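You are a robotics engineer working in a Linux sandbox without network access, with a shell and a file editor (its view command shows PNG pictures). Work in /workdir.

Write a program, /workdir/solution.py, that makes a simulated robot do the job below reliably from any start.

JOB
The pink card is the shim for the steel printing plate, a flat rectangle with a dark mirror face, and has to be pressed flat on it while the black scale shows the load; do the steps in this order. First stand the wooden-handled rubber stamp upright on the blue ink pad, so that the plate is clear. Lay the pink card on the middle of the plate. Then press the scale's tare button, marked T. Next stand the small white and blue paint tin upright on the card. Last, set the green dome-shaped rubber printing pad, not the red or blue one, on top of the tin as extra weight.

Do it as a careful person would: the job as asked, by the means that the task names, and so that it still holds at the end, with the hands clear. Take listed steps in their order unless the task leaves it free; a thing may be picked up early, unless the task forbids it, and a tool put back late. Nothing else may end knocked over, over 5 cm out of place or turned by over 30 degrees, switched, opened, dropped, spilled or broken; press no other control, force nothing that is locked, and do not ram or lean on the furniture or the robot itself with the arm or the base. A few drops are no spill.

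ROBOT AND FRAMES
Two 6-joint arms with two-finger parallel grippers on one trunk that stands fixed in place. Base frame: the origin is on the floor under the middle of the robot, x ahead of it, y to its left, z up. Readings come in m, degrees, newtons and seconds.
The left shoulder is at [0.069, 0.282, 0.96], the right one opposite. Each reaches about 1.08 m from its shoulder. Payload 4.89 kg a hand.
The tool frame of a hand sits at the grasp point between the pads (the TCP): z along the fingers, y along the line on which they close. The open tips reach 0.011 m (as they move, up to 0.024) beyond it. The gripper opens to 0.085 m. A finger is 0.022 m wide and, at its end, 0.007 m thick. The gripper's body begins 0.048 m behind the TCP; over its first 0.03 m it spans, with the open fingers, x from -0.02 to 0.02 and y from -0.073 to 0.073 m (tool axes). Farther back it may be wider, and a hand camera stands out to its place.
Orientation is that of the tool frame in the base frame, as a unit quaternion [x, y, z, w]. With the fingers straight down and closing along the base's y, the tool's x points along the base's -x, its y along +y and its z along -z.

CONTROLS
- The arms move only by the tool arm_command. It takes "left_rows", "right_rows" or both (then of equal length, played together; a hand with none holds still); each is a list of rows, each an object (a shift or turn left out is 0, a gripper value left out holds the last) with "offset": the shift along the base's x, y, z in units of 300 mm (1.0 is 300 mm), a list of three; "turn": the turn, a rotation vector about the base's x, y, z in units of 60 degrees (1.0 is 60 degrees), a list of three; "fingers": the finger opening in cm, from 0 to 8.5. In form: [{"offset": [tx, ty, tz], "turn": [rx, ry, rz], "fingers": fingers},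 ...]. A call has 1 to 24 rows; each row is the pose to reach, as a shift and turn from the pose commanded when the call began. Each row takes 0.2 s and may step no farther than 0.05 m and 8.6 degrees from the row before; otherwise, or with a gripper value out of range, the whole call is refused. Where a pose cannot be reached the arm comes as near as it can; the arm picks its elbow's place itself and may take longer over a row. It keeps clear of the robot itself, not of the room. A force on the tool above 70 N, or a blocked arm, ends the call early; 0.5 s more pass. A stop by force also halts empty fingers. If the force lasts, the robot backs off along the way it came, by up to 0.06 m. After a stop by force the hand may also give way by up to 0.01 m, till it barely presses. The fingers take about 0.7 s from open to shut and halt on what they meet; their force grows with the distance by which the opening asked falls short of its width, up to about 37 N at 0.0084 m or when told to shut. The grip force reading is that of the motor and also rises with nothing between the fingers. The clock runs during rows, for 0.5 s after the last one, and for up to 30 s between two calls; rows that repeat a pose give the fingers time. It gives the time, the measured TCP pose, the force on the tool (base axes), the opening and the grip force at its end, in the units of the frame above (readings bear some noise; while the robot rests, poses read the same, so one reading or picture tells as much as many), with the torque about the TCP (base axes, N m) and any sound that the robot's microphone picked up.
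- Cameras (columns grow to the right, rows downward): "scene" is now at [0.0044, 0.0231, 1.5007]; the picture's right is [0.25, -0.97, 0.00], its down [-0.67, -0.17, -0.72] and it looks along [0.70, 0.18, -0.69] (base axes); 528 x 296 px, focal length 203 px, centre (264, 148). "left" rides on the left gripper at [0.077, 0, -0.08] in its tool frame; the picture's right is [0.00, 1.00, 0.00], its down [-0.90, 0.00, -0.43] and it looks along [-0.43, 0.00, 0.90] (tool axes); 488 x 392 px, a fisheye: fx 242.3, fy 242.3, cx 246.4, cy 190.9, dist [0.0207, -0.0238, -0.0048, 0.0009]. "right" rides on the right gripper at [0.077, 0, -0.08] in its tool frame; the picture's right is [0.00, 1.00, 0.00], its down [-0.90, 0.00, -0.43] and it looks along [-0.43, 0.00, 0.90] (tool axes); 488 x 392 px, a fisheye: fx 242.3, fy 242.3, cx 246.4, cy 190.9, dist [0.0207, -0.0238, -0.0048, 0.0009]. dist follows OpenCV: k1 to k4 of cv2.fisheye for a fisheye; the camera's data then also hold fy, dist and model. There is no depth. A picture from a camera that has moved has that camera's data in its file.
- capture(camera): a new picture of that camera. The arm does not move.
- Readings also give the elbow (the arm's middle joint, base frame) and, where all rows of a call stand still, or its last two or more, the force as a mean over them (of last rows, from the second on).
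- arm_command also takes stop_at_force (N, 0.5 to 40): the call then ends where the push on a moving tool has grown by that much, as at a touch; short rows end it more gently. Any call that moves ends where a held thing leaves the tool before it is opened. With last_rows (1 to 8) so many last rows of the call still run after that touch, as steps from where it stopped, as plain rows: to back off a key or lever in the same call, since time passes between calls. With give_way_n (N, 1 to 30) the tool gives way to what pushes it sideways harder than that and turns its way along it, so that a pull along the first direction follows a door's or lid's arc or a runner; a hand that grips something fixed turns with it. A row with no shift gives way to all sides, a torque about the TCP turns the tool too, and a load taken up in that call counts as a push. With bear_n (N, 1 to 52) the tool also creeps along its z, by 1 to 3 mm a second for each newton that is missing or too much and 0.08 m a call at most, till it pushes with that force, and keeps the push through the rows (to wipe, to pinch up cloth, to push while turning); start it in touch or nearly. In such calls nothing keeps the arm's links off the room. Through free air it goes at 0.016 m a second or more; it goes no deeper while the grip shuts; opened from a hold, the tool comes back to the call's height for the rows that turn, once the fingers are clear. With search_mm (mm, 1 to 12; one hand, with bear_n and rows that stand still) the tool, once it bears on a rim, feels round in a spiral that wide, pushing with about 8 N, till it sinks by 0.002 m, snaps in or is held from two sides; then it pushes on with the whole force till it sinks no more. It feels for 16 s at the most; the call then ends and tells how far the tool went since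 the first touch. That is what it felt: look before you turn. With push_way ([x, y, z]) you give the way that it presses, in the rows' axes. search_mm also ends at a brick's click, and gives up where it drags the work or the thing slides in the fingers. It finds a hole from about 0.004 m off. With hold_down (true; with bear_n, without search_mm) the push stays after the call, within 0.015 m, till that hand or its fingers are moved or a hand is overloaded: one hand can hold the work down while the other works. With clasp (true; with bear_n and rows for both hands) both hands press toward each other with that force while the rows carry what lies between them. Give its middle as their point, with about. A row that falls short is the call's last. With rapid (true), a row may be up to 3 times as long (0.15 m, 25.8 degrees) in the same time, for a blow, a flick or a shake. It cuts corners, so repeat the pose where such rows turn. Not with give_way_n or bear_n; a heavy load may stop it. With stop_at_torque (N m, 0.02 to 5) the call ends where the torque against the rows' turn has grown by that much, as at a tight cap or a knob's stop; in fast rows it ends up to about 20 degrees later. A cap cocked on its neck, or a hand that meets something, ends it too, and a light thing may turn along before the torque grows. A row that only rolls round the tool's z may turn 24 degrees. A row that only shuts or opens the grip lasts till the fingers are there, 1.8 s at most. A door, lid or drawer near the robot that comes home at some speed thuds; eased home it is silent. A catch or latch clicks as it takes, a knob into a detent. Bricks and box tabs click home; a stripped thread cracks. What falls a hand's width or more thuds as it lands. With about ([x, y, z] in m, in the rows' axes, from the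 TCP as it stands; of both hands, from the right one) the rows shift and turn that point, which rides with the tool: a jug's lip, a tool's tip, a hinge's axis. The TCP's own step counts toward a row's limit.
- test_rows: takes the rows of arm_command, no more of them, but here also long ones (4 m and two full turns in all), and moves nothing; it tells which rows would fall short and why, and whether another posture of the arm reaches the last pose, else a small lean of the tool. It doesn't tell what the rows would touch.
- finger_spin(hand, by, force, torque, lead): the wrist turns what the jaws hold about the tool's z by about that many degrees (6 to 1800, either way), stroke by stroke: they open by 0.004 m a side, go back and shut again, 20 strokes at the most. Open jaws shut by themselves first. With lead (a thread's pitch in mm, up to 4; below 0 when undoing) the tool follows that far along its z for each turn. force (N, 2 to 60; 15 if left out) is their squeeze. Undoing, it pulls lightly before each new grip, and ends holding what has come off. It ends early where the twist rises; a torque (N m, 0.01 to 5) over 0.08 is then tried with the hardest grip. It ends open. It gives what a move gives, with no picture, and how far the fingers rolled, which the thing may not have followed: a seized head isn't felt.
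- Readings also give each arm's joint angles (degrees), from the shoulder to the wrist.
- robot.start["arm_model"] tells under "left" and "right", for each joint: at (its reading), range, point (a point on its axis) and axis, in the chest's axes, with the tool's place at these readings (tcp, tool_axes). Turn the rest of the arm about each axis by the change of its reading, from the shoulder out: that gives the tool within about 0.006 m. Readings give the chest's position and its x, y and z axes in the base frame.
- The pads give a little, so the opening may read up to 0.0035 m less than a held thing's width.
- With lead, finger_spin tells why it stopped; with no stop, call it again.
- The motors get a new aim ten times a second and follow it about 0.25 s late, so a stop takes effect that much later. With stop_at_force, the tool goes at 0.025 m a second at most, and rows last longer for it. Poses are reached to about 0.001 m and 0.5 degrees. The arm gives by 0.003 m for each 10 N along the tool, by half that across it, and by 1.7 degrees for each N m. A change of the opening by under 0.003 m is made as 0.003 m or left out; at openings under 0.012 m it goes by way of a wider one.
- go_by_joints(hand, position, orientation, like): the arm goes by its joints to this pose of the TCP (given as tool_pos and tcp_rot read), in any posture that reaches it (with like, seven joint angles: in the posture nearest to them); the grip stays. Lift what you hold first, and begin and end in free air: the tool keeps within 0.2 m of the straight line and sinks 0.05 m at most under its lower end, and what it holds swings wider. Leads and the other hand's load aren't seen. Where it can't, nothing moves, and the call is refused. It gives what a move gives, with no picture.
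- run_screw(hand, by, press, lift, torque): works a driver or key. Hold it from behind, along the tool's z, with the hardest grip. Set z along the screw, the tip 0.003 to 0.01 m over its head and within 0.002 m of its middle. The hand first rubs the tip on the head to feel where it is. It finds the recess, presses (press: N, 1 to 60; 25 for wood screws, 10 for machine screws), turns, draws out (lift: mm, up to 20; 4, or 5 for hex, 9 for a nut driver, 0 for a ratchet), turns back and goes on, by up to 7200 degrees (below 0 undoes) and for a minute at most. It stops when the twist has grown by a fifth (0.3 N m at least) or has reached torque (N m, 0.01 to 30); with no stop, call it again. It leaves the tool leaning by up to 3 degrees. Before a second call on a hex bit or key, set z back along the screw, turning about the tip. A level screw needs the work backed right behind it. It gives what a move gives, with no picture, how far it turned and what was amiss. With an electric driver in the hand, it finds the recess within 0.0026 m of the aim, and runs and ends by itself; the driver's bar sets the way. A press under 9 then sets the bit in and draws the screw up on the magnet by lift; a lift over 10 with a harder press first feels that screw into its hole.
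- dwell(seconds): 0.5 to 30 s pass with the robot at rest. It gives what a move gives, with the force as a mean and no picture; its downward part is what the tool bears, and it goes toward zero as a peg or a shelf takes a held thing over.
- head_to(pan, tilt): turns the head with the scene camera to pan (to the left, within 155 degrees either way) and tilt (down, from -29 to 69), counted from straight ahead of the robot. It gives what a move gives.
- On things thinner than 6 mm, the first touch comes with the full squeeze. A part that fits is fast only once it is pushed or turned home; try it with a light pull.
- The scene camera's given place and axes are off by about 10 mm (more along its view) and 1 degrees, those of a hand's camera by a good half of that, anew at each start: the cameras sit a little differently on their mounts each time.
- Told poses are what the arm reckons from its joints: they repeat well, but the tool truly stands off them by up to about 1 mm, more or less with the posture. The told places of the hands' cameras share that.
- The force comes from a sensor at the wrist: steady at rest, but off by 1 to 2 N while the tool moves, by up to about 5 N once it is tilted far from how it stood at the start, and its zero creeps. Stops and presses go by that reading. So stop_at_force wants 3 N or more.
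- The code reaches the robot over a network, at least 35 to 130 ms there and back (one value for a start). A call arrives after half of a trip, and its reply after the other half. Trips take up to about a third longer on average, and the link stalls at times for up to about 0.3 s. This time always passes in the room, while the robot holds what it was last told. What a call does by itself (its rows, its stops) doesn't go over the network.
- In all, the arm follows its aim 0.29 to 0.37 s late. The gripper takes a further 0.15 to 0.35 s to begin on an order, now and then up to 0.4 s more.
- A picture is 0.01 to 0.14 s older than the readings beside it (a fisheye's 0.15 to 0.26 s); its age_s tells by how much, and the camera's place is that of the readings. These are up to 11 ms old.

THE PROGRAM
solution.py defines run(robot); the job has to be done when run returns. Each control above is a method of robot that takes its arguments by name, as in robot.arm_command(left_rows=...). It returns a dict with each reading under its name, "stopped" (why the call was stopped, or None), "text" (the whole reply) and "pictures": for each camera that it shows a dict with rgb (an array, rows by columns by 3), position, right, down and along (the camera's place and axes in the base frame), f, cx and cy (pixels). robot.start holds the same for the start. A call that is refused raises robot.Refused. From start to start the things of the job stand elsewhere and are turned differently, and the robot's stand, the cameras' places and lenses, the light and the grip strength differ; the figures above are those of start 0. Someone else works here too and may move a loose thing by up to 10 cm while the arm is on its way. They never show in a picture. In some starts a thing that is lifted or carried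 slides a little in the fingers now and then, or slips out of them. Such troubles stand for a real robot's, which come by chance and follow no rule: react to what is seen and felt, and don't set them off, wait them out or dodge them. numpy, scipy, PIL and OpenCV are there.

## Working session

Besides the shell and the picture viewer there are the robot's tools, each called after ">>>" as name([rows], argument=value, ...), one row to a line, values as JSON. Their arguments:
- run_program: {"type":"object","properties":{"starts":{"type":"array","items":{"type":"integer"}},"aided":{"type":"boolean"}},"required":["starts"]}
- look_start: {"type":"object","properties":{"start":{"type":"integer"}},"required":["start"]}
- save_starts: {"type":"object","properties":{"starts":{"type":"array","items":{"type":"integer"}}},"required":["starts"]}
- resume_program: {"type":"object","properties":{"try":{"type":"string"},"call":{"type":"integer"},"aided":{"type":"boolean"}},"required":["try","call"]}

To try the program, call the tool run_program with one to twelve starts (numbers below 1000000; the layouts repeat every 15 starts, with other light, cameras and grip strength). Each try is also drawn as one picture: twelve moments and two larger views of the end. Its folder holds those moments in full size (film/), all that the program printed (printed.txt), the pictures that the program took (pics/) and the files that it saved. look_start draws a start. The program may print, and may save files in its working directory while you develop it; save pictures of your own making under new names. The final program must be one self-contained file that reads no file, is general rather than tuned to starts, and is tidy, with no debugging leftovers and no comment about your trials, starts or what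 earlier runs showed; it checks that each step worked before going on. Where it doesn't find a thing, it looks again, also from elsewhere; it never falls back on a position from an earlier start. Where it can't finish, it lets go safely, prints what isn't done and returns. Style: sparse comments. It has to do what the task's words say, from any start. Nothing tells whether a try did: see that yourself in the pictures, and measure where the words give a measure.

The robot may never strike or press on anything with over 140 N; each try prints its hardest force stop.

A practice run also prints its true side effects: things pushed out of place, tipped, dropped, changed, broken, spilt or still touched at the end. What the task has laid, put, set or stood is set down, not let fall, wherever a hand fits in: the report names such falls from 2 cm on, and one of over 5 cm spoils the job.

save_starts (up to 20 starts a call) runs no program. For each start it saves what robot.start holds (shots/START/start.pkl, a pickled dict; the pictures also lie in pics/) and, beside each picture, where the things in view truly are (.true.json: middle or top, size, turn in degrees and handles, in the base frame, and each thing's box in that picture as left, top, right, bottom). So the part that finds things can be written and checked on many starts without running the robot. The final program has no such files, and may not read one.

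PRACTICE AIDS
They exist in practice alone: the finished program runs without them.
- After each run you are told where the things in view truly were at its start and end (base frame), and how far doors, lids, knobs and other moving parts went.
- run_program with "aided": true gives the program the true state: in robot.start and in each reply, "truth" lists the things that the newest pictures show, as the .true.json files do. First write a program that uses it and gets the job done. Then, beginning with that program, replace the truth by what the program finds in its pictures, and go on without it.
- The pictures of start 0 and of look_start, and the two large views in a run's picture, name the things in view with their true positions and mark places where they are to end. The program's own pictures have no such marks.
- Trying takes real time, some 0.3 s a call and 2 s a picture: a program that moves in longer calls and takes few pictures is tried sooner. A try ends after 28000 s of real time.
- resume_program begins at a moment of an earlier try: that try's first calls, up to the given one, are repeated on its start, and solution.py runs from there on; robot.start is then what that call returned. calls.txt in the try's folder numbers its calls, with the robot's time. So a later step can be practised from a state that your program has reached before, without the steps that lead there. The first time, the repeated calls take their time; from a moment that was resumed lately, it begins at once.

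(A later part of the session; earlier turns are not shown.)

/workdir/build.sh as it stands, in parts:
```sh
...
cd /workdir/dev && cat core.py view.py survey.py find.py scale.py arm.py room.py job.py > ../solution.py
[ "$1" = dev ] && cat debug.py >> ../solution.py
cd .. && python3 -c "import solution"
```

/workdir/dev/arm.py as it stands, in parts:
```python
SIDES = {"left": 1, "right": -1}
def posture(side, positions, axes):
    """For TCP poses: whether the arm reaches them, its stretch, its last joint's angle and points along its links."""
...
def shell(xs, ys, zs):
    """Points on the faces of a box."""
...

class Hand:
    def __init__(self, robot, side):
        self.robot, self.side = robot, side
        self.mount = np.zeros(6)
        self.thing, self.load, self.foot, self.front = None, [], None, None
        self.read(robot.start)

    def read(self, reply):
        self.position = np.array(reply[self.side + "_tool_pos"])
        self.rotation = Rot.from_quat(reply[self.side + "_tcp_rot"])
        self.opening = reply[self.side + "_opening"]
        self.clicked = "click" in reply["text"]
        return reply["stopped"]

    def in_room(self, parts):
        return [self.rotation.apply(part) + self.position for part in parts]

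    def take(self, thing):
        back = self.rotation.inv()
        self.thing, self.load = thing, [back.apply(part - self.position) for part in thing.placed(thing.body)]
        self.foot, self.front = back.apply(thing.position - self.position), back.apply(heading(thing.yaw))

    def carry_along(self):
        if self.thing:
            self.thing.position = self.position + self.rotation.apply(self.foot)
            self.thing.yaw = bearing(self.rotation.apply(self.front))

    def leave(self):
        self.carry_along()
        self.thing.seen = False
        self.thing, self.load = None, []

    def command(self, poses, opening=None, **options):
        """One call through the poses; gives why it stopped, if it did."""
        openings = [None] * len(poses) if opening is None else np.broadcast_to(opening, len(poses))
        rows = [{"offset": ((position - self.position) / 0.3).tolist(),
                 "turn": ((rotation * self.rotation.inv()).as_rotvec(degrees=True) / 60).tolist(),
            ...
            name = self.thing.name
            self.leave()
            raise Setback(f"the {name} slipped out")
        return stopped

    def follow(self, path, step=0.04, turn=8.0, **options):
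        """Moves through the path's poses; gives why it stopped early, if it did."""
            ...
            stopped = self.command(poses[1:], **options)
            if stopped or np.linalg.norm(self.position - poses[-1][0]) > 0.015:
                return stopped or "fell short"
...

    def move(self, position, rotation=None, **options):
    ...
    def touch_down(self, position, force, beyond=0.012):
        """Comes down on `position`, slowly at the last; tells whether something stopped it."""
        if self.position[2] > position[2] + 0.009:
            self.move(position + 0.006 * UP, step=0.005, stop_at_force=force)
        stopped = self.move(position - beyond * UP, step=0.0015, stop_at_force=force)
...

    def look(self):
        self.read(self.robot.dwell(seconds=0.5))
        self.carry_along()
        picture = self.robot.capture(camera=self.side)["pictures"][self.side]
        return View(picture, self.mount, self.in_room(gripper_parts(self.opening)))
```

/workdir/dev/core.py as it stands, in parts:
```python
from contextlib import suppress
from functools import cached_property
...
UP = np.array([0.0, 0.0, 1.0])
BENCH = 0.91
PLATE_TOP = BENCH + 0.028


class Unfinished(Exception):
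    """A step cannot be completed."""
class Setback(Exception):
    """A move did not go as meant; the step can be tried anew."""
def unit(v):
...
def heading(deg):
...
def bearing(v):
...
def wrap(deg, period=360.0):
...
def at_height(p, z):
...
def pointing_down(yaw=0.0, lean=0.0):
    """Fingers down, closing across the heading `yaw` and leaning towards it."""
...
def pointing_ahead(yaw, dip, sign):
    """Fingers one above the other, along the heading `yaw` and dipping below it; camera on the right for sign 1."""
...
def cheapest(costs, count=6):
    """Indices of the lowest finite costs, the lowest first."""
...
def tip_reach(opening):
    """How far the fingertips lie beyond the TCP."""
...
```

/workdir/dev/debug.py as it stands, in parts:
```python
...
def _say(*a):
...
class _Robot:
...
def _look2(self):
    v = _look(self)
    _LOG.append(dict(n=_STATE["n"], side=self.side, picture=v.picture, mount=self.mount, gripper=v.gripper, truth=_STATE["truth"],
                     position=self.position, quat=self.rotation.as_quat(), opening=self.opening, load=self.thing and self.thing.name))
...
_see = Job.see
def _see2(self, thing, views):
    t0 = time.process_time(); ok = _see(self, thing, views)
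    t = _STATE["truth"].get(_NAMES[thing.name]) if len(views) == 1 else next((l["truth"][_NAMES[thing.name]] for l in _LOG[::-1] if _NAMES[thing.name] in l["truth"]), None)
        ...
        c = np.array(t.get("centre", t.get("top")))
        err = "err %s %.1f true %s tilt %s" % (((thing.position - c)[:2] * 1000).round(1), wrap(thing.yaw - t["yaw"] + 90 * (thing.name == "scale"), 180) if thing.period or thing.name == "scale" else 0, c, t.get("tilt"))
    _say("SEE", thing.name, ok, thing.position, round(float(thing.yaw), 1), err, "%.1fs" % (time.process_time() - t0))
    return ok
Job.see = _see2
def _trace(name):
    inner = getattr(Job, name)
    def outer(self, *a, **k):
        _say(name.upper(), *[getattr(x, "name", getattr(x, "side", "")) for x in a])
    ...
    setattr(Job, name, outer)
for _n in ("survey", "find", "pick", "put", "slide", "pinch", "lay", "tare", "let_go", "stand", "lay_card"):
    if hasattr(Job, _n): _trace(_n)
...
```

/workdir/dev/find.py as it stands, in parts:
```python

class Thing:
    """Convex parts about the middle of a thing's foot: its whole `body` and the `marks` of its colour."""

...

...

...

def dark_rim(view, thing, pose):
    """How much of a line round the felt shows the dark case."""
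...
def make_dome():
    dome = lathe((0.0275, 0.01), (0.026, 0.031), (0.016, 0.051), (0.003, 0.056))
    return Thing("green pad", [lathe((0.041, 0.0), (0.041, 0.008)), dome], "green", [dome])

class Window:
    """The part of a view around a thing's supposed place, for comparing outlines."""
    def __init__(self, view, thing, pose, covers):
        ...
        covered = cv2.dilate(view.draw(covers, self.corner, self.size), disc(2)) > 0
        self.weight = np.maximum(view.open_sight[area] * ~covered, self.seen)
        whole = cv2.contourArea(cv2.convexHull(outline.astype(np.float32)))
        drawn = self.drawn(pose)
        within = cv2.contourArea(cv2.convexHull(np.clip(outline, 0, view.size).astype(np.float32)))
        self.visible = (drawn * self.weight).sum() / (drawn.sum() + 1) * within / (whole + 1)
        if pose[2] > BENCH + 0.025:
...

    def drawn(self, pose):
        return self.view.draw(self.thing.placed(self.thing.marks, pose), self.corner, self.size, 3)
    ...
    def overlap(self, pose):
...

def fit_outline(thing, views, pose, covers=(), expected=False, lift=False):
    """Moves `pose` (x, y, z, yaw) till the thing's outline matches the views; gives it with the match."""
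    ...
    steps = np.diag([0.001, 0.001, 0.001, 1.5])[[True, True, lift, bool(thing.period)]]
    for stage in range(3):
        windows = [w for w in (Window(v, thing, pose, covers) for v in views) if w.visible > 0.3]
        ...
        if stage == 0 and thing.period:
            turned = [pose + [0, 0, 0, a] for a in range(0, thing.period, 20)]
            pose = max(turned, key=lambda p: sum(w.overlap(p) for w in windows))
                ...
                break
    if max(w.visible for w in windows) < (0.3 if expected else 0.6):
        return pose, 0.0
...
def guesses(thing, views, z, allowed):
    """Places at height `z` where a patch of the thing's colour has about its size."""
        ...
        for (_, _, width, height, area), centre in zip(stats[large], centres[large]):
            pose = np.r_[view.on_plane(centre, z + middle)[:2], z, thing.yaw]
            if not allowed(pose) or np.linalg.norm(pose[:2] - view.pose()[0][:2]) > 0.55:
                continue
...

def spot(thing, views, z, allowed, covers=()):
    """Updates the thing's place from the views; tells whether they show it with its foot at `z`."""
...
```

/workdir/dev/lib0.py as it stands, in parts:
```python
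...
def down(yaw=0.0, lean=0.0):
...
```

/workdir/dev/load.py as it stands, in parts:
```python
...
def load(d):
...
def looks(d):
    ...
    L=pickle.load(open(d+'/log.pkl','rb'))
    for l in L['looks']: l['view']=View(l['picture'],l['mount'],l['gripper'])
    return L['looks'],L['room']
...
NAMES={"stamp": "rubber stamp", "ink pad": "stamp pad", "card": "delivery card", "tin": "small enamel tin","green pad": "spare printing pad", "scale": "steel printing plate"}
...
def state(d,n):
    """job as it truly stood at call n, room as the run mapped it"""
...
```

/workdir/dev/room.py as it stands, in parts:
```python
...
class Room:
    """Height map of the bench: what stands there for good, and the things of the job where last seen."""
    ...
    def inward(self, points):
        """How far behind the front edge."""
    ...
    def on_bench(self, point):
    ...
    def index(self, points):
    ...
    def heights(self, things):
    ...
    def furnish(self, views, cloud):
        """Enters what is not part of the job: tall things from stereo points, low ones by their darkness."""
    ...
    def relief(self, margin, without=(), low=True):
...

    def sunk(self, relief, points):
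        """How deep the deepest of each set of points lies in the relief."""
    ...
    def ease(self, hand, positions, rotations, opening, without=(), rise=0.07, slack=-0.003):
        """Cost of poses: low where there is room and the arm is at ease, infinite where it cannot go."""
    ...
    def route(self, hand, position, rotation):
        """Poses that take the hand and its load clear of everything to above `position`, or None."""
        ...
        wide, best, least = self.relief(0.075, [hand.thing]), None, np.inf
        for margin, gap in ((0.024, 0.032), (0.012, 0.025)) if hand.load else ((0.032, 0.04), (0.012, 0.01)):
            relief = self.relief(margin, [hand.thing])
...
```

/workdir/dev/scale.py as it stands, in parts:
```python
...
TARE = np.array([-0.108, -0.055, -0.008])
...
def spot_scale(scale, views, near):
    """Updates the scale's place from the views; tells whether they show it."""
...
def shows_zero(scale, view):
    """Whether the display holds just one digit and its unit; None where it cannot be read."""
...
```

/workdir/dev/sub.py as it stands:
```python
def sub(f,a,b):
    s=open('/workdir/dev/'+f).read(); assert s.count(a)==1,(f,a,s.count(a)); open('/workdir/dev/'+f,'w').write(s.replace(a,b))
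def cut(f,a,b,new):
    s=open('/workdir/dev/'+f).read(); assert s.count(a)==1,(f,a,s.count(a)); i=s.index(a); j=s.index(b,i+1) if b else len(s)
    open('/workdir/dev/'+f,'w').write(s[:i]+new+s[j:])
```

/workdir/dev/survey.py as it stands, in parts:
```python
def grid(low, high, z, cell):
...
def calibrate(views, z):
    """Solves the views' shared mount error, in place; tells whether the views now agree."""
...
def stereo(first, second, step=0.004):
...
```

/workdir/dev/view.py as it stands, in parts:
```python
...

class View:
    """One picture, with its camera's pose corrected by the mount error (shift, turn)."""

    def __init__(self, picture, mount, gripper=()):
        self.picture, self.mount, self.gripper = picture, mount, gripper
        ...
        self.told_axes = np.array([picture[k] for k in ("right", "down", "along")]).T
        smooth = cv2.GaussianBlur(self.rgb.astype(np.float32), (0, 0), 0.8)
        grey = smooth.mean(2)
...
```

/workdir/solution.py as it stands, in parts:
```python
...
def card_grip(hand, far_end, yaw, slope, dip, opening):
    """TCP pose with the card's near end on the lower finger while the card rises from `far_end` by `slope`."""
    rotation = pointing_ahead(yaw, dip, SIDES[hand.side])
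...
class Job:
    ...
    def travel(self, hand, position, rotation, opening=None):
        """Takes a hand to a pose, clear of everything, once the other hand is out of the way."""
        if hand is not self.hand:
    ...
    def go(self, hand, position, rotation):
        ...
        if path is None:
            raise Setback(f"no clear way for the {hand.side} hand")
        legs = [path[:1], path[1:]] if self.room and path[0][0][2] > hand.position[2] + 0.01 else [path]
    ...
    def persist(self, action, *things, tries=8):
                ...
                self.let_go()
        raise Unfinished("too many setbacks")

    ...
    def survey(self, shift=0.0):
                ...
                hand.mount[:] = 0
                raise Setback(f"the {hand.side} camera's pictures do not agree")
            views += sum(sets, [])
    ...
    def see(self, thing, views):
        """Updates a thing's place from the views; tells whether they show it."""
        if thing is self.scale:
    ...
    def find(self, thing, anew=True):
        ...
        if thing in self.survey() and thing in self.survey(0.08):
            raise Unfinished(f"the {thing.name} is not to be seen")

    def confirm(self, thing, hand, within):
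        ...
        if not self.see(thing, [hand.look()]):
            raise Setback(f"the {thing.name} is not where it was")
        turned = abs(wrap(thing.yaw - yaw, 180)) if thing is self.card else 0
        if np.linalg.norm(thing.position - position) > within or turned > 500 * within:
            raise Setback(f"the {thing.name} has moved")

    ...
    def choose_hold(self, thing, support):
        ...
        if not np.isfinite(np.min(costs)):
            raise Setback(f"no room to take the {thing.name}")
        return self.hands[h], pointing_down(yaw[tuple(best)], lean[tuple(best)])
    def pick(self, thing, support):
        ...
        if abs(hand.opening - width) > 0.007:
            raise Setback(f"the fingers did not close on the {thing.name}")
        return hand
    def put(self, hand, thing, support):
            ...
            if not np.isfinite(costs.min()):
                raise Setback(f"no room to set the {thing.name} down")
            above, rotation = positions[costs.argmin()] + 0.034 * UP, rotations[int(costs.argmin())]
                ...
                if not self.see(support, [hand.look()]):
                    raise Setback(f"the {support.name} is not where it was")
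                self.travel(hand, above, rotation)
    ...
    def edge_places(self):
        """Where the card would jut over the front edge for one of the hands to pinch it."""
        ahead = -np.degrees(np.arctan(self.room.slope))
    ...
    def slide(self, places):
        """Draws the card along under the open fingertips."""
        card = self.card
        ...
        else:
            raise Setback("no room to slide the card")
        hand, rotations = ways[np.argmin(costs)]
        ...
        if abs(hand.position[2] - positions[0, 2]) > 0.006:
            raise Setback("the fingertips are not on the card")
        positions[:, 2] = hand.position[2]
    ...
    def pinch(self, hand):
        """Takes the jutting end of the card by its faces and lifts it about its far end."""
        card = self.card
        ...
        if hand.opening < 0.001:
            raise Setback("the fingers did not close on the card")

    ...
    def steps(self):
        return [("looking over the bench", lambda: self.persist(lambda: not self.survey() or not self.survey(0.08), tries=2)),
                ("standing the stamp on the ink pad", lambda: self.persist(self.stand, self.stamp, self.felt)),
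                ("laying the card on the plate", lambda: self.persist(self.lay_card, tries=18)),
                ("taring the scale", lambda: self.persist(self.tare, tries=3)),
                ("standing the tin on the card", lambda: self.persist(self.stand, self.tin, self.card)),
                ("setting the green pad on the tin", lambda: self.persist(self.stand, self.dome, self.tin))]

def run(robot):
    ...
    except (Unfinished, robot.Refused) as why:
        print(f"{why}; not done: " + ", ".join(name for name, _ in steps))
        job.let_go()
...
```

```bash
cd /workdir && cp -r dev dev_bak1 && python3 - <<'E'
exec(open('/workdir/dev/sub.py').read())
# ---- view
sub('view.py','''class View:''','''def colour_cast(rgb):
    """Tint of the bench, which fills most of a picture's bright part."""
    grey = rgb.mean(2)
    bright = grey > 0.55 * np.percentile(grey, 92)
    return np.float32(np.median(rgb[bright] / grey[bright, None], 0))


class View:''')
sub('view.py','def __init__(self, picture, mount, gripper=()):','def __init__(self, picture, mount, cast, gripper):')
sub('view.py','cv2.GaussianBlur(self.rgb.astype(np.float32), (0, 0), 0.8)','cv2.GaussianBlur(self.rgb.astype(np.float32), (0, 0), 0.8) / cast')
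# ---- find
cut('find.py','class Thing:','def dark_rim','''def attitude(pose):
    """Rotation matrix of a pose: x, y, z, yaw, and a tilt after it as a rotation vector about x and y."""
    return cv2.Rodrigues(np.radians([*pose[4:], 0.0]))[0] @ cv2.Rodrigues(np.radians([0.0, 0.0, pose[3]]))[0]


class Thing:
    """Convex parts about the middle of a thing's foot: its whole `body` and the `marks` of its colour."""

    def __init__(self, name, body, colour=None, marks=None, period=None, cue=None):
        self.name, self.body, self.colour, self.marks = name, body, colour, marks or body
        self.period, self.cue = period, cue
        self.position, self.yaw, self.tilt = None, 0.0, np.zeros(2)
        self.seen = self.fallen = False

    @property
    def pose(self):
        return np.r_[self.position, self.yaw, self.tilt]

    @pose.setter
    def pose(self, pose):
        self.position, self.yaw, self.tilt = pose[:3], pose[3], pose[4:]

    @property
    def tipping(self):
        return Rot.from_rotvec([*self.tilt, 0.0], degrees=True)

    @property
    def top(self):
        return at_height(self.position, np.vstack(self.placed(self.body))[:, 2].max())

    def placed(self, parts, pose=None):
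        pose = self.pose if pose is None else pose
        axes = attitude(pose).T
        return [part @ axes + pose[:3] for part in parts]


''')
sub('find.py','''        self.weight = np.maximum(view.open_sight[area] * ~covered, self.seen)
''','''        clear = view.open_sight[area] * ~covered
        self.weight = np.maximum(clear, self.seen)
''')
cut('find.py','''        self.visible = (drawn''','''    def drawn(self''','''        self.visible, self.clear = ((drawn * mask).sum() / (drawn.sum() + 1) * within / (whole + 1)
                                    for mask in (self.weight, clear))
        if thing.name == "tin" and unit(view.pose()[0] - thing.placed([0.07 * UP], pose)[0]) @ attitude(pose)[:, 2] < 0.2:
            self.visible = 0.0
        body = thing.placed(thing.body, pose)
        floor = np.vstack(body)[:, 2].min()
        if floor > BENCH + 0.025 and thing.name != "card":
            mirror = view.draw([part * [1, 1, -1] + 2 * floor * UP for part in body], self.corner, self.size)
            self.weight *= (cv2.dilate(mirror, disc(1)) == 0) | (drawn > 0)

''')
cut('find.py','def fit_outline','    for stage','''def fit_outline(thing, views, pose, covers, expected=False, free=False):
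    """Moves `pose` till the thing's outline matches the views, its height and tilt too if `free`; gives the match."""
    steps = np.diag([0.001, 0.001, 0.001, 1.5, 2.0, 2.0])[[True, True, free, bool(thing.period), free, free]]
''')
sub('find.py','pose + [0, 0, 0, a] for','pose + [0, 0, 0, a, 0, 0] for')
sub('find.py','if max(w.visible for w in windows) < (0.3 if expected else 0.6):','if not expected and max(w.clear for w in windows) < 0.55:')
sub('find.py','[:2], z, thing.yaw]\n            if not allowed','[:2], z, thing.yaw, 0, 0]\n            if not allowed')
cut('find.py','def spot(thing','','''def spot(thing, views, z, allowed, covers):
    """Updates the thing's place from the views; tells whether they show it upright with its foot at `z`."""
    known = [] if thing.position is None else [np.r_[thing.position[:2], z, thing.yaw, 0, 0]]
    best, best_match = None, GOOD_MATCH
    for guess in known + guesses(thing, views, z, allowed):
        pose, match = fit_outline(thing, views, guess, covers, expected=bool(known) and guess is known[0])
        if match > best_match and allowed(pose):
            best, best_match = pose, match
        if best_match > 0.8:
            break
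    if best is not None:
        thing.pose = best
    return best is not None


def colour_clumps(thing, views, reach):
    """Middles of the spaces round the thing's last place that have its colour in most views."""
    step = reach / 40
    points = np.vstack([grid(thing.position - reach, thing.position + reach, z, step)
                        for z in np.arange(BENCH, BENCH + 0.15, step)])
    votes = [v.sample(np.float32(v.coloured(thing.colour)), points) for v in views]
    voters = sum(np.maximum(v.sample(v.open_sight, points), vote) for v, vote in zip(views, votes))
    share = np.where(sum(votes) > 1.5, sum(votes) / (voters + 0.1), 0).reshape(-1, *[points.shape[1]] * 2)
    clumps, count = ndimage.label(share > max(0.3, 0.8 * share.max()), np.ones((3, 3, 3)))
    found = sorted((points.reshape(-1, 3)[clumps.ravel() == i + 1] for i in range(count)), key=len)
    return [clump.mean(0) for clump in found[-3:]]


def spot_fallen(thing, views, reach, covers):
    """Updates the thing's place, in whatever attitude it rests, from views from several sides."""
    tilts = [np.zeros(2)] + [angle * heading(a)[:2] for angle in (20, 55, 95) for a in range(0, 360, 30)]
    yaws, middle, fits = range(0, thing.period or 1, 45), np.vstack(thing.marks).mean(0), []
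    for centre in colour_clumps(thing, views, reach):
        near = sorted(views, key=lambda v: np.linalg.norm(v.pose()[0] - centre))[:4]
        poses = [np.r_[centre, yaw, tilt] for yaw, tilt in product(yaws, tilts[:13] if thing.name == "card" else tilts)]
        poses = [np.r_[centre - attitude(pose) @ middle, pose[3:]] for pose in poses]
        poses.sort(key=lambda p: -sum(w.overlap(p) * w.visible for w in (Window(v, thing, p, covers) for v in near)))
        fits += [fit_outline(thing, near, pose, covers, free=True) for pose in poses[:4]]
    fits = [(pose, match) for pose, match in fits
            if match > GOOD_MATCH and np.vstack(thing.placed(thing.body, pose))[:, 2].min() > BENCH - 0.012]
    if fits:
        thing.pose = max(fits, key=lambda fit: fit[1])[0]
    return bool(fits)
''')
s=open('dev/find.py').read(); open('dev/find.py','w').write('\n\nGOOD_MATCH = 0.66\n'+s)
# ---- arm
cut('arm.py','class Hand:','    def command','''class Hand:
    def __init__(self, robot, side):
        self.robot, self.side = robot, side
        self.mount, self.cast = np.zeros(6), None
        self.thing, self.load, self.foot, self.hold = None, [], None, None
        self.read(robot.start)

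    def read(self, reply):
        self.position = np.array(reply[self.side + "_tool_pos"])
        self.rotation = Rot.from_quat(reply[self.side + "_tcp_rot"])
        self.opening = reply[self.side + "_opening"]
        self.clicked = "click" in reply["text"]
        if self.thing:
            axes = (self.rotation * self.hold).as_matrix()
            tilt = np.degrees(np.arccos(min(axes[2, 2], 1.0))) * heading(bearing(axes[:, 2]) + 90)
            yaw = bearing(Rot.from_rotvec(-tilt, degrees=True).apply(axes[:, 0]))
            self.thing.pose = np.r_[self.position + self.rotation.apply(self.foot), yaw, tilt[:2]]
        return reply["stopped"]

    def in_room(self, parts):
        return [self.rotation.apply(part) + self.position for part in parts]

    def take(self, thing):
        back = self.rotation.inv()
        self.thing, self.load = thing, [back.apply(part - self.position) for part in thing.placed(thing.body)]
        self.foot, self.hold = back.apply(thing.position - self.position), back * Rot.from_matrix(attitude(thing.pose))

    def leave(self, fallen=False):
        self.thing.seen, self.thing.fallen, self.thing.tilt = False, fallen, np.zeros(2)
        self.thing, self.load = None, []

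''')
sub('arm.py','''            self.leave()
            raise''','''            self.leave(fallen=True)
            raise''')
sub('arm.py','''        rows = [{"offset": ((position - self.position) / 0.3).tolist(),''','''        axes = [1, 1, "bear_n" not in options]
        rows = [{"offset": ((position - self.position) * axes / 0.3).tolist(),''')
sub('arm.py','''            if stopped or np.linalg.norm(self.position - poses[-1][0]) > 0.015:''','''            if stopped or np.linalg.norm((self.position - poses[-1][0])[:2 if "bear_n" in options else 3]) > 0.015:''')
cut('arm.py','    def look(self):','','''    def look(self):
        self.read(self.robot.dwell(seconds=0.5))
        picture = self.robot.capture(camera=self.side)["pictures"][self.side]
        if self.cast is None:
            self.cast = colour_cast(picture["rgb"])
        return View(picture, self.mount, self.cast, self.in_room(gripper_parts(self.opening)))
''')
# ---- room
sub('room.py','((0.024, 0.032), (0.012, 0.025)) if hand.load','((0.024, CARRY), (0.012, CARRY)) if hand.load')
sub('core.py','PLATE_TOP = BENCH + 0.028\n','PLATE_TOP = BENCH + 0.028\nCARRY = 0.044  # clearance under a load: more than it can slide in the fingers\n')
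sub('room.py','''    def sunk(self''','''    def space(self, free):
        """Distance to the nearest cell that is not free; below zero in those."""
        return (ndimage.distance_transform_edt(free) - ndimage.distance_transform_edt(~free)) * self.CELL

    def free_spot(self, thing):
        """A bare piece of the bench near a thing, in easy reach."""
        space = self.space(np.abs(self.relief(0, [thing]) - BENCH) < 0.001)
        remote = np.maximum(self.inward(self.cells) - 0.3, 0) + np.maximum(np.abs(self.cells[..., 1]) - 0.45, 0)
        cost = np.linalg.norm(self.cells - thing.position, axis=2) + 8 * np.maximum(0.1 - space, 0) + 2 * remote
        spot = Thing("bench", [np.zeros((1, 3))])
        spot.position = self.cells[cheapest(cost, 1)[0]]
        return spot

    def sunk(self''')
sub('debug.py','mount=self.mount, gripper','mount=self.mount, cast=self.cast, gripper')
sub('load.py',"for l in L['looks']: l['view']=View(l['picture'],l['mount'],l['gripper'])","""C={}
    for l in L['looks']: l['view']=View(l['picture'],l['mount'],C.setdefault(l['side'],colour_cast(l['picture']['rgb'])),l['gripper'])""")
E
cat > dev/job.py <<'E'


# height of the TCP over the foot, width there, and the opening that clears it
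HOLDS = {"stamp": (0.062, 0.0326, 0.065), "tin": (0.045, 0.074, 0.085), "green pad": (0.031, 0.053, 0.085)}
# x, distance out from the middle of the work, yaw outwards, lean and number of pictures
STATIONS = ((0.55, 0.36, 30, 35, 2), (0.62, 0.33, 62, 0, 2), (0.52, 0.2, 0, 0, 1), (0.6, 0.07, -75, 0, 2))
HOVER = 0.07
CARD_LENGTH = 0.127
OVERHANG = 0.042


def card_grip(hand, far_end, yaw, slope, dip, opening):
    """TCP pose with the card's near end on the lower finger while the card rises from `far_end` by `slope`."""
    rotation = pointing_ahead(yaw, dip, SIDES[hand.side])
    near_end = far_end - CARD_LENGTH * (np.cos(np.radians(slope)) * heading(yaw) - np.sin(np.radians(slope)) * UP)
    return near_end + rotation.apply([0, -SIDES[hand.side] * opening / 2, -0.002]), rotation


def must(stopped):
    if stopped:
        raise Setback(stopped)


def off_centre(thing, support):
    """How far a thing is from resting on the middle of its support; a degree of turn counts as a millimetre."""
    turned = abs(wrap(thing.yaw - support.yaw, 180)) if thing.name == "card" else 0.0
    return max(np.linalg.norm(thing.position - support.top), 0.001 * turned, 0.01 * np.linalg.norm(thing.tilt))


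class Job:
    def __init__(self, robot):
        self.hands = [Hand(robot, side) for side in SIDES]
        self.hand = self.room = self.felt_mapped = None
        self.middle = np.clip(np.mean([hand.position[1] for hand in self.hands]), 0.0, 0.2)
        self.things = [make() for make in (make_scale, make_felt, make_card, make_stamp, make_tin, make_dome)]
        self.scale, self.felt, self.card, self.stamp, self.tin, self.dome = self.things
        self.done, self.placings = set(), Counter()

    # --- moving about

    def travel(self, hand, position, rotation, opening=None):
        """Takes a hand to a pose, clear of everything, once the other hand is out of the way."""
        if hand is not self.hand:
            for other in self.hands:
                if other is not hand:
                    self.park(other)
            self.hand = hand
        if opening is not None and abs(opening - hand.opening) > 0.003:
            hand.grip(opening)
        self.go(hand, position, rotation)

    def go(self, hand, position, rotation):
        path = self.room.route(hand, position, rotation) if self.room else [(position, rotation)]
        if path is None:
            raise Setback(f"no clear way for the {hand.side} hand")
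        step = 0.025 if hand.load else 0.04
        if self.room and path[0][0][2] > hand.position[2] + 0.01:
            must(hand.move(*path.pop(0), step=step))
        must(hand.follow(path, step=step))
        if path[-1][0][2] > position[2] + 0.004:
            must(hand.move(position, rotation, **({"step": 0.005, "stop_at_force": 8} if hand.load else {})))

    def park(self, hand):
        s = SIDES[hand.side]
        position = np.array([0.42, 0.62 * s, 1.17])
        if np.linalg.norm(hand.position - position) > 0.02:
            self.go(hand, position, pointing_down(20 * s))

    def release(self, hand, fallen=False):
        opening = HOLDS.get(hand.thing.name, (0, 0, 0.035))[2]
        hand.leave(fallen)
        hand.grip(opening)
        hand.move(hand.position + HOVER * UP, step=0.02)

    def let_go(self):
        """Sets down whatever is still held, on a bare spot if it can, and lifts the hand off."""
        hand = self.hand
        with suppress(Setback):
            if hand and hand.thing:
                (self.lay if hand.thing is self.card else self.put)(hand, self.room.free_spot(hand.thing))
        with suppress(Setback):
            if hand and hand.thing:
                hand.touch_down(hand.position - (np.vstack(hand.in_room(hand.load))[:, 2].min() - BENCH) * UP, 4)
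                self.release(hand, fallen=True)
        if hand and hand.position[2] < BENCH + 0.11:
            hand.move(at_height(hand.position, BENCH + 0.13), step=0.02)

    # --- looking

    def survey(self, shift=0.0):
        """Looks over the whole bench with both hands, and maps it; gives the views."""
        views, clouds = [], []
        for hand in self.hands:
            s, sets = SIDES[hand.side], []
            for x, y, yaw, lean, count in STATIONS:
                rotation, aside = pointing_down(s * yaw, lean), heading(s * (yaw - np.copysign(90, yaw)))
                places = [x - shift, self.middle + s * (y + shift), 1.17] + np.outer(0.045 * np.arange(count), aside)
                while posture(hand.side, places, np.array([rotation.as_matrix()] * count))[1].max() > 0.785:
                    places += [-0.005, 0.005 * s, 0]
                sets.append([])
                for place in places:
                    self.travel(hand, place, rotation, 0.085)
                    sets[-1].append(hand.look())
            if not hand.mount.any() and not calibrate([pictures[0] for pictures in sets], BENCH):
                hand.mount[:] = 0
                raise Setback(f"the {hand.side} camera's pictures do not agree")
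            views += sum(sets, [])
            clouds += [stereo(*pair) for pair in sets if len(pair) == 2]
        self.room = Room(views, self.things)
        if self.scale.position is None and spot(self.stamp, views, PLATE_TOP, self.room.on_bench, []):
            spot_scale(self.scale, views, self.stamp.position)
        for thing in self.things:
            if thing not in self.done:
                self.see(thing, views, reach=np.inf)
        self.room.furnish(views, np.vstack(clouds))
        self.felt_mapped = self.felt.position
        return views

    def covers(self, thing):
        later = self.things[self.things.index(thing) + 1:]
        return [part for other in later if other.position is not None for part in other.placed(other.body)]

    def see(self, thing, views, reach=0.15):
        """Updates a thing's place from the views; tells whether they show it."""
        if thing is self.scale:
            thing.seen = thing.position is not None and spot_scale(thing, views, thing.position)
        elif thing.tilt.any():
            thing.seen = fit_outline(thing, views, thing.pose, self.covers(thing), expected=True)[1] > GOOD_MATCH
        else:
            under = [t for t in self.things[:self.things.index(thing)] if t is not self.stamp]
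            ground = np.maximum(self.room.heights(under), BENCH)
            last = BENCH * UP if thing.position is None else thing.position

            def allowed(pose):
                near = np.linalg.norm(pose[:2] - last[:2]) < reach
                return near and self.room.on_bench(pose) and abs(ground[self.room.index(pose)] - pose[2]) < 0.001

            levels = sorted(np.unique(ground), key=lambda z: abs(z - last[2]))
            thing.seen = any(spot(thing, views, float(z), allowed, self.covers(thing)) for z in levels)
        return thing.seen

    def see_fallen(self, thing, views, reach):
        """Like `see`, for a thing that may rest in any attitude."""
        if thing.colour is None or not spot_fallen(thing, views, reach, self.covers(thing)):
            thing.tilt = np.zeros(2)
            self.see(thing, views, reach)
        elif np.linalg.norm(thing.tilt) < (3 if thing is self.card else 9):
            pose, thing.tilt = thing.pose, np.zeros(2)
            if not self.see(thing, views):
                thing.pose, thing.seen = pose, True
        else:
            thing.seen = True
        thing.fallen = thing.fallen and not thing.seen
        return thing.seen

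    def views_of(self, thing):
        """Views of a thing's last place: from where the hand is, if that is near, and from three more sides."""
        lean, yaw = (a.ravel() for a in np.meshgrid((0, 20, 40), np.arange(-180, 180, 30)))
        rotations, awkward = pointing_down(yaw, lean), np.abs(lean - 20 * thing.fallen) / 20
        target = at_height(thing.position, min(thing.top[2], BENCH + 0.04) if thing.fallen else thing.top[2])
        positions = target - 0.16 * rotations.apply(UP)
        if np.linalg.norm(self.hand.position - thing.position) < 0.2:
            yield self.hand.look()
        for _ in range(3):
            costs = [self.room.ease(hand, positions, rotations, 0.085, rise=0) + awkward + 2 * (hand is not self.hand)
                     for hand in self.hands]
            for h, best in cheapest(costs):
                with suppress(Setback):
                    self.travel(self.hands[h], positions[best], rotations[best], 0.085)
                    awkward += 4 * (np.abs(wrap(yaw - yaw[best])) < 80)
                    break
            yield self.hand.look()

    def find(self, thing):
        """Looks for a thing near its last place, then all over the bench."""
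        views = []
        for view in self.views_of(thing):
            views.append(view)
            if not thing.fallen and not thing.tilt.any() and self.see(thing, [view]):
                return
        if self.see_fallen(thing, views, 0.18):
            return
        self.done.discard(thing)
        for shift in (0.0, 0.08):
            views = self.survey(shift)
            if thing.seen or self.see_fallen(thing, views, 0.45):
                return
        raise Unfinished(f"the {thing.name} is not to be seen")

    def confirm(self, thing, hand, within):
        """Looks again at a thing that the hand is about to meet; tells whether it shows."""
        position, yaw = thing.position, thing.yaw
        if self.see(thing, [hand.look()]):
            turned = abs(wrap(thing.yaw - yaw, 180)) if thing is self.card else 0
            if np.linalg.norm(thing.position - position) > within or turned > 500 * within:
                raise Setback(f"the {thing.name} has moved")
        return thing.seen

    def expect(self, thing, hand, within):
        if not self.confirm(thing, hand, within):
            raise Setback(f"the {thing.name} is not where it was")

    def judge(self, thing, support):
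        """Counts a thing that was just seen as done if it rests on the middle of its support."""
        self.placings[thing] += 1
        if off_centre(thing, support) < 0.003 + 0.002 * self.placings[thing]:
            self.done.add(thing)

    def holds(self, thing, support):
        return thing in self.done and off_centre(thing, support) < 0.015

    # --- stamp, tin and pad

    def choose_hold(self, thing, support):
        """The hand and its pose for taking a thing so that it can be stood upright on the support."""
        height, width, opening = HOLDS[thing.name]
        lean, yaw = np.meshgrid((0, 12, -12, 24, -24, 42, -42, 54, -54), np.arange(-180, 180, 15), indexing="ij")
        yaw = yaw + bearing(thing.tilt)
        rotations = thing.tipping * pointing_down(yaw, lean)
        axes, aligned = rotations.as_matrix(), thing.period and support.period
        positions = np.tile(thing.placed([height * UP])[0], (len(axes), 1))
        tips = 0.011 * np.abs(axes[:, 2, 0]) + width / 2 * np.abs(axes[:, 2, 1]) - tip_reach(width) * axes[:, 2, 2]
        positions[:, 2] = np.maximum(positions[:, 2], np.vstack(thing.placed(thing.body))[:, 2].min() + tips + 0.003)
        awkward = np.where((np.abs(axes[:, 2, 1]) < 0.1) & (axes[:, 2, 2] < -0.55), 4 * (1 + axes[:, 2, 2]), np.inf)
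        upright, costs = pointing_down(yaw + (support.yaw - thing.yaw if aligned else 0), lean), []
        for hand in self.hands:
            here = (self.room.ease(hand, positions, rotations, opening, [thing]) + awkward).reshape(yaw.shape)
            there = self.room.ease(hand, support.top + height * UP, upright, opening, [thing]).reshape(yaw.shape)
            there = np.minimum(there, np.roll(there, 12, 1)) if aligned else there.min(1, keepdims=True)
            costs.append((here + there + np.abs(lean) / 15).ravel() + 0.3 * (hand is not self.hand))
        for h, best in cheapest(costs, 12):
            with suppress(Setback):
                self.travel(self.hands[h], positions[best] + HOVER * UP, rotations[best], opening)
                return self.hands[h], positions[best] - thing.position, rotations[best]
        raise Setback(f"no room to take the {thing.name}")

    def pick(self, thing, support):
        width = HOLDS[thing.name][1]
        self.done.discard(thing)
        hand, offset, rotation = self.choose_hold(thing, support)
        self.expect(thing, hand, 0.012)
        pose = thing.pose
        must(hand.move(pose[:3] + offset + 0.05 * UP, rotation))
        blocked = hand.move(pose[:3] + offset, rotation, step=0.005, stop_at_force=5)
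        self.confirm(thing, hand, 0.009)
        thing.pose = pose
        if not blocked:
            hand.grip(width - 0.012)
        if blocked or abs(hand.opening - width) > 0.007:
            hand.take(thing)
            self.release(hand, fallen=True)
            raise Setback(f"the fingers did not close on the {thing.name}")
        hand.take(thing)
        return hand

    def over(self, hand, support):
        """Brings the held thing upright over the middle of a support; gives the TCP's place for setting it down."""
        thing = hand.thing
        turns = support.yaw - thing.yaw + np.array([0, 180]) if thing.period and support.period else range(-180, 180, 15)
        rotations = Rot.from_rotvec(np.outer(turns, UP), degrees=True) * thing.tipping.inv() * hand.rotation
        positions = support.top - rotations.apply(hand.foot)
        costs = self.room.ease(hand, positions, rotations, HOLDS[thing.name][2], [thing])
        for best, in cheapest(costs + np.abs(wrap(np.array(turns))) / 90, 3):
            if self.room.route(hand, positions[best] + CARRY * UP, rotations[best]):
                self.travel(hand, positions[best] + CARRY * UP, rotations[best])
                return positions[best]
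        raise Setback(f"no room to set the {thing.name} down")

    def put(self, hand, support):
        place = self.over(hand, support)
        for _ in range(3 if support.colour else 0):
            pose, above = support.pose, hand.position
            if not self.see(support, [hand.look()]):
                self.travel(hand, above - 0.065 * unit(hand.rotation.apply([1, 0, 0]) * [1, 1, 0]), hand.rotation)
                if not self.see(support, [hand.look()]):
                    raise Setback(f"the {support.name} is not where it was")
                self.travel(hand, above, hand.rotation)
            if np.linalg.norm(support.position - pose[:3]) < 0.008:
                support.pose = pose
                break
            if support is not self.felt:
                support.fallen, support.seen = True, False
                raise Setback(f"the {support.name} has moved")
            place = self.over(hand, support)
        if not hand.touch_down(place, 4.5):
            raise Setback(f"nothing bears the {hand.thing.name}")
        self.release(hand)

    def set_aside(self, thing):
        spot = self.room.free_spot(thing)
        self.put(self.pick(thing, spot), spot)
        thing.fallen = True

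    def stand(self, thing, support):
        if thing.tilt.any():
            return self.set_aside(thing)
        if thing is self.stamp and not self.placings[thing]:
            self.find(support)
        self.put(self.pick(thing, support), support)
        self.find(thing)
        self.judge(thing, support)

    # --- card

    def edge_places(self):
        """Where the card would jut over the front edge for one of the hands to pinch it."""
        ahead = -np.degrees(np.arctan(self.room.slope))
        for hand, y in product(self.hands, np.arange(0.03, 0.181, 0.03)):
            s = SIDES[hand.side]
            yaw, crossing = ahead - 20 * s, np.array([self.room.offset - s * y * self.room.slope, -s * y, BENCH])
            position = crossing + (CARD_LENGTH / 2 - OVERHANG) * heading(yaw)
            if self.can_pinch(hand, position, yaw):
                yield position, yaw

    def can_pinch(self, hand, position, yaw):
        near_end, s = position - CARD_LENGTH / 2 * heading(yaw), SIDES[hand.side]
        if not (-0.051 < self.room.inward(near_end) < -0.031 and 0.0 < -s * near_end[1] < 0.19 and 8 < -s * yaw < 32):
            return False
        far_end = position + CARD_LENGTH / 2 * heading(yaw)
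        places, rotations = zip(*[card_grip(hand, far_end, yaw, slope, 20, 0.01) for slope in (0, 20)])
        return np.isfinite(self.room.ease(hand, np.array(places), Rot.concatenate(rotations), 0.03, [self.card])).all()

    def slide_paths(self, places, height):
        """Positions and turns of the card along the clearest ways to the places."""
        card, room = self.card, self.room
        space = room.space(room.relief(0, [card]) < places[0][0][2] + 0.004)
        outline = shell((-0.0635, 0.0635), (-0.038, 0.038), (0, 0))[:, :2] @ [1, 1j]
        t, paths = np.linspace(0, 1, 25), []
        detours = [0, *(r * np.exp(1j * a) for r in (0.04, 0.09) for a in np.arange(8) * np.pi / 4)]
        for (position, yaw), detour, turning in product(places, detours, ((0, 0.85), (0, 0.4), (0.45, 0.85))):
            start, end = card.position[:2] @ [1, 1j], position[:2] @ [1, 1j]
            track = np.interp(t, [0, 0.5, 1], [start, (start + end) / 2 + detour, end])
            turns = np.interp(t, turning, [0, wrap(yaw - card.yaw, 180)])
            swept = track[:, None] + np.exp(1j * np.radians(card.yaw + turns))[:, None] * outline
            gaps = space[room.index(np.stack([swept.real, swept.imag], -1))].min(1)
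            positions = np.c_[track.real, track.imag, np.full(len(t), height)]
            if room.inward(positions[12]) > room.inward(position) - 0.002 or not detour:
                cost = np.abs(np.diff(track)).sum() + 0.001 * abs(turns[-1]) + 60 * np.maximum(0.02 - gaps, 0).mean()
                paths.append((cost, positions, turns))
        return [path[1:] for path in sorted(paths, key=lambda path: path[0])[:6]]

    def slide(self, places):
        """Draws the card along under the open fingertips."""
        card = self.card
        height = card.placed([box((-0.048, 0.048), (-0.011, 0.011), (0.0015,))])[0][:, 2].max() + tip_reach(0.085)
        for positions, turns in self.slide_paths(places, height) if places else ():
            ways = [(hand, pointing_down(card.yaw + side + turns)) for hand in self.hands for side in (90, -90)]
            costs = [self.room.ease(hand, positions + 0.02 * UP, rotations, 0.085, [card]).mean()
                     + 1e3 * (np.ptp(posture(hand.side, positions, rotations.as_matrix())[2]) > 250)
                     + 0.3 * (hand is not self.hand) for hand, rotations in ways]
            if min(costs) < 1e3:
                break
        else:
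            raise Setback("no room to slide the card")
        hand, rotations = ways[np.argmin(costs)]
        self.travel(hand, positions[0] + 0.09 * UP, rotations[0], 0.085)
        self.expect(card, hand, 0.012)
        must(hand.move(at_height(card.position, height + 0.015), step=0.01, stop_at_force=5))
        self.expect(card, hand, 0.005)
        positions = positions + np.outer(np.linspace(1, 0, len(turns)), (card.position - positions[0]) * [1, 1, 0])
        card.seen, card.fallen = False, card.tilt.any() or card.position[2] > places[0][0][2] + 0.004
        hand.touch_down(positions[0], 3, beyond=0.005)
        if abs(hand.position[2] - height) > 0.006 and not card.fallen:
            card.fallen = True
            raise Setback("the fingertips are not on the card")
        path = list(zip(positions, rotations))
        stride = 1 if np.linalg.norm(positions[-1] - positions[0]) > 0.03 or abs(turns[-1]) > 15 else 6
        path = [(at_height(p, hand.position[2]), r) for p, r in path[:1] * 4 + path[stride::stride]]
        stopped = hand.follow(path, step=0.006 if card.fallen else 0.012, turn=5.0, bear_n=9)
        card.pose = np.r_[hand.position[:2], places[0][0][2], card.yaw + turns[-1], 0, 0]
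        hand.move(hand.position + 0.1 * UP, step=0.02)
        must(stopped)

    def pinch(self, hand):
        """Takes the jutting end of the card by its faces and lifts it about its far end."""
        card = self.card

        def grip(slope, dip, opening):
            yaw = wrap(card.yaw, 180)
            return card_grip(hand, card.position + CARD_LENGTH / 2 * heading(yaw), yaw, slope, dip, opening)

        back = -heading(wrap(card.yaw, 180))
        position, rotation = grip(0, 50, 0.01)
        self.travel(hand, position + 0.02 * back + 0.09 * UP, rotation, 0.03)
        self.expect(card, hand, 0.006)
        position, rotation = grip(0, 20, 0.01)
        must(hand.follow([(position + 0.045 * back + 0.06 * UP, rotation), (position + 0.045 * back, rotation)]))
        card.seen = False
        if hand.move(position, rotation, step=0.005, stop_at_force=5):
            hand.move(position + 0.045 * back, rotation, step=0.01)
            raise Setback("the fingers met something at the card")
        hand.grip(0.013)
        must(hand.follow([grip(slope, 20, 0.013) for slope in np.arange(2, 21, 2)]))
        hand.grip(0.0)
        if hand.opening < 0.001:
            hand.grip(0.03)
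            raise Setback("the fingers did not close on the card")
        middle = hand.in_room([(0.002 + CARD_LENGTH / 2) * UP])[0]
        card.pose = np.r_[middle, bearing(-back), 20 * np.cross(UP, -back)[:2]]
        hand.take(card)

    def lay(self, hand, support):
        """Stands the card's far end on the support, lowers its near end on one finger and draws that out."""
        dip = 50

        def grip(slope, opening):
            yaw = wrap(support.yaw, 180)
            return card_grip(hand, support.top + (CARD_LENGTH / 2 - 0.007) * heading(yaw), yaw, slope, dip, opening)

        for _ in range(3):
            position, rotation = grip(dip, 0.0015)
            self.travel(hand, position + 0.025 * UP, rotation)
            if support is self.scale:
                spot_scale(support, [hand.look()], support.position)
            if np.linalg.norm(grip(dip, 0.0015)[0] - position) < 0.005:
                break
        hand.move(position + 0.001 * UP, step=0.002, stop_at_force=3)
        hand.leave()
        slopes = np.linspace(dip, 11, 16)
        openings = np.interp(slopes, (30, dip), (0.034, 0.013))
        hand.follow([grip(dip, 0.013)])
        hand.grip(0.013)
        hand.command([grip(*step) for step in zip(slopes, openings)], openings)
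        self.card.pose = np.r_[support.top, support.yaw, 0, 0]
        hand.move(hand.position - 0.028 * heading(wrap(support.yaw, 180)), step=0.003)
        hand.move(hand.position + 0.09 * UP, step=0.02)

    def lay_card(self):
        """Takes the card one stage nearer to the middle of the plate."""
        card, plate = self.card, self.scale
        self.done -= {card, plate}
        if np.linalg.norm(self.felt.position - self.felt_mapped) > 0.02:
            self.survey()
        flat = not card.tilt.any()
        if flat and card.position[2] > PLATE_TOP - 0.001:
            self.slide([(plate.position, plate.yaw)])
        elif able := [h for h in self.hands if flat and self.can_pinch(h, card.position, wrap(card.yaw, 180))]:
            self.pinch(able[0])
            self.lay(able[0], plate)
        else:
            self.slide(list(self.edge_places()))
        self.find(card)
        if card.position[2] > PLATE_TOP - 0.001:
            self.find(plate)
            self.judge(card, plate)

    # --- tare

    def tare(self):
        scale = self.scale
        rotations = pointing_down(scale.yaw + np.arange(-180, 180, 30))
        button = scale.placed([TARE])[0] + tip_reach(0) * UP
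        costs = [self.room.ease(hand, button, rotations, 0, [scale]) + 0.5 * (hand is not self.hand)
                 for hand in self.hands]
        if not cheapest(costs):
            raise Setback("no room to press the tare button")
        h, best = cheapest(costs)[0]
        hand = self.hands[h]
        self.travel(hand, button + HOVER * UP, rotations[best], 0.0)
        self.expect(scale, hand, 0.004)
        for force in (4, 8):
            hand.touch_down(button, force, beyond=0.006)
            clicked = hand.clicked
            hand.move(button + HOVER * UP, step=0.02)
            zero = shows_zero(scale, hand.look())
            if zero or (clicked and (zero is None or force > 4)):
                return self.done.add(scale)
        raise Setback("the scale does not show zero")

    # --- the whole job

    def steps(self):
        """The steps that do not hold yet: name, action, and the things that must not be on the scale for it."""
        stamp, card, tin, dome = self.stamp, self.card, self.tin, self.dome
        steps = [(self.holds(stamp, self.felt), "standing the stamp on the ink pad",
                  lambda: self.stand(stamp, self.felt), []),
                 (self.holds(card, self.scale), "laying the card on the plate", self.lay_card, [dome, tin]),
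                 (self.scale in self.done, "taring the scale", self.tare, [dome, tin]),
                 (self.holds(tin, card), "standing the tin on the card", lambda: self.stand(tin, card), [dome]),
                 (self.holds(dome, tin), "setting the green pad on the tin", lambda: self.stand(dome, tin), [])]
        return [step[1:] for step in steps if not step[0]]

    def advance(self, attempt):
        """Does the next thing that is needed; tells whether the job is complete."""
        if any(thing.position is None for thing in self.things):
            if attempt > 2:
                raise Unfinished("not to be seen: " + ", ".join(t.name for t in self.things if t.position is None))
            self.survey(0.04 * attempt)
        elif lost := [thing for thing in self.things if not thing.seen]:
            self.find(lost[-1])
        elif steps := self.steps():
            _, action, later = steps[0]
            if in_the_way := [thing for thing in later if thing.position[2] > BENCH + 0.001]:
                self.set_aside(in_the_way[0])
            else:
                action()
        else:
            self.find(self.stamp)
            return not self.steps()
        return False

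    def work(self):
        for attempt in range(60):
            try:
                if self.advance(attempt):
                    return
            except Setback as why:
                print(why)
                self.let_go()
        raise Unfinished("too many setbacks")


def run(robot):
    job = Job(robot)
    try:
        job.work()
    except (Unfinished, robot.Refused) as why:
        print(f"{why}; not done: " + ", ".join(name for name, _, _ in job.steps()))
        job.let_go()
    for hand in job.hands:
        with suppress(Setback):
            job.park(hand)
E
sed -i 's/^from contextlib import suppress/from collections import Counter\nfrom contextlib import suppress/' dev/core.py
python3 - <<'E'
exec(open('/workdir/dev/sub.py').read())
sub('debug.py','def _see2(self, thing, views):\n    t0 = time.process_time(); ok = _see(self, thing, views)','def _see2(self, thing, views, *a, _f=_see, **k):\n    t0 = time.process_time(); ok = _f(self, thing, views, *a, **k)')
sub('debug.py','''_say("SEE", thing.name, ok, thing.position, round(float(thing.yaw), 1), err,''','''_say("SEE" if _f is _see else "SEE_FALLEN", thing.name, ok, thing.position, round(float(thing.yaw), 1), thing.tilt.round() if thing.tilt.any() else "", err,''')
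sub('debug.py','Job.see = _see2\n','Job.see = _see2\n_sf = Job.see_fallen\nJob.see_fallen = lambda *a, **k: _see2(*a, _f=_sf, **k)\n')
sub('debug.py','err = "err %s %.1f true %s tilt %s" % (((thing.position - c)[:2] * 1000).round(1)','err = "err %s %.1f true %s tilt %s" % (((thing.placed([(np.vstack(thing.body)[:,2].max())/2*UP])[0] - c)[:2] * 1000).round(1)')
sub('debug.py','"stand", "lay_card"','"stand", "lay_card", "set_aside"')
E
./build.sh dev
cat > /tmp/t.py <<'E'
exec(open('/workdir/dev/load.py').read())
job,L=state('68',186)
for name,ns in (('green pad',(186,193,195,198)),('green pad',(225,237,240)),('tin',(186,193,195,198)),('tin',(225,237,240))):
    th=[t for t in job.things if t.name==name][0]; V=[l for l in L if l['n'] in ns]; tr=V[-1]['truth'][NAMES[name]]
    th.position=np.array(tr['centre'])+[0.03,0.02,0]; th.tilt=np.zeros(2); t0=time.time()
    ok=spot_fallen(th,[l['view'] for l in V],0.18,[])
    print(name,ok,th.placed([np.vstack(th.body)[:,2].max()/2*UP])[0],th.tilt,np.linalg.norm(th.tilt),tr['centre'],tr['tilt'],time.time()-t0)
job,L=state('86',94); l=[l for l in L if l['n']==94][0]; print(job.see(job.card,[l['view']]),job.card.pose)
E
python3 /tmp/t.py
```

```text
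Traceback (most recent call last):
  File "/tmp/t.py", line 6, in <module>
    ok=spot_fallen(th,[l['view'] for l in V],0.18,[])
  File "<string>", line 492, in spot_fallen
  File "<string>", line 482, in colour_clumps
ValueError: cannot reshape array of size 220320 into shape (80,80)
```

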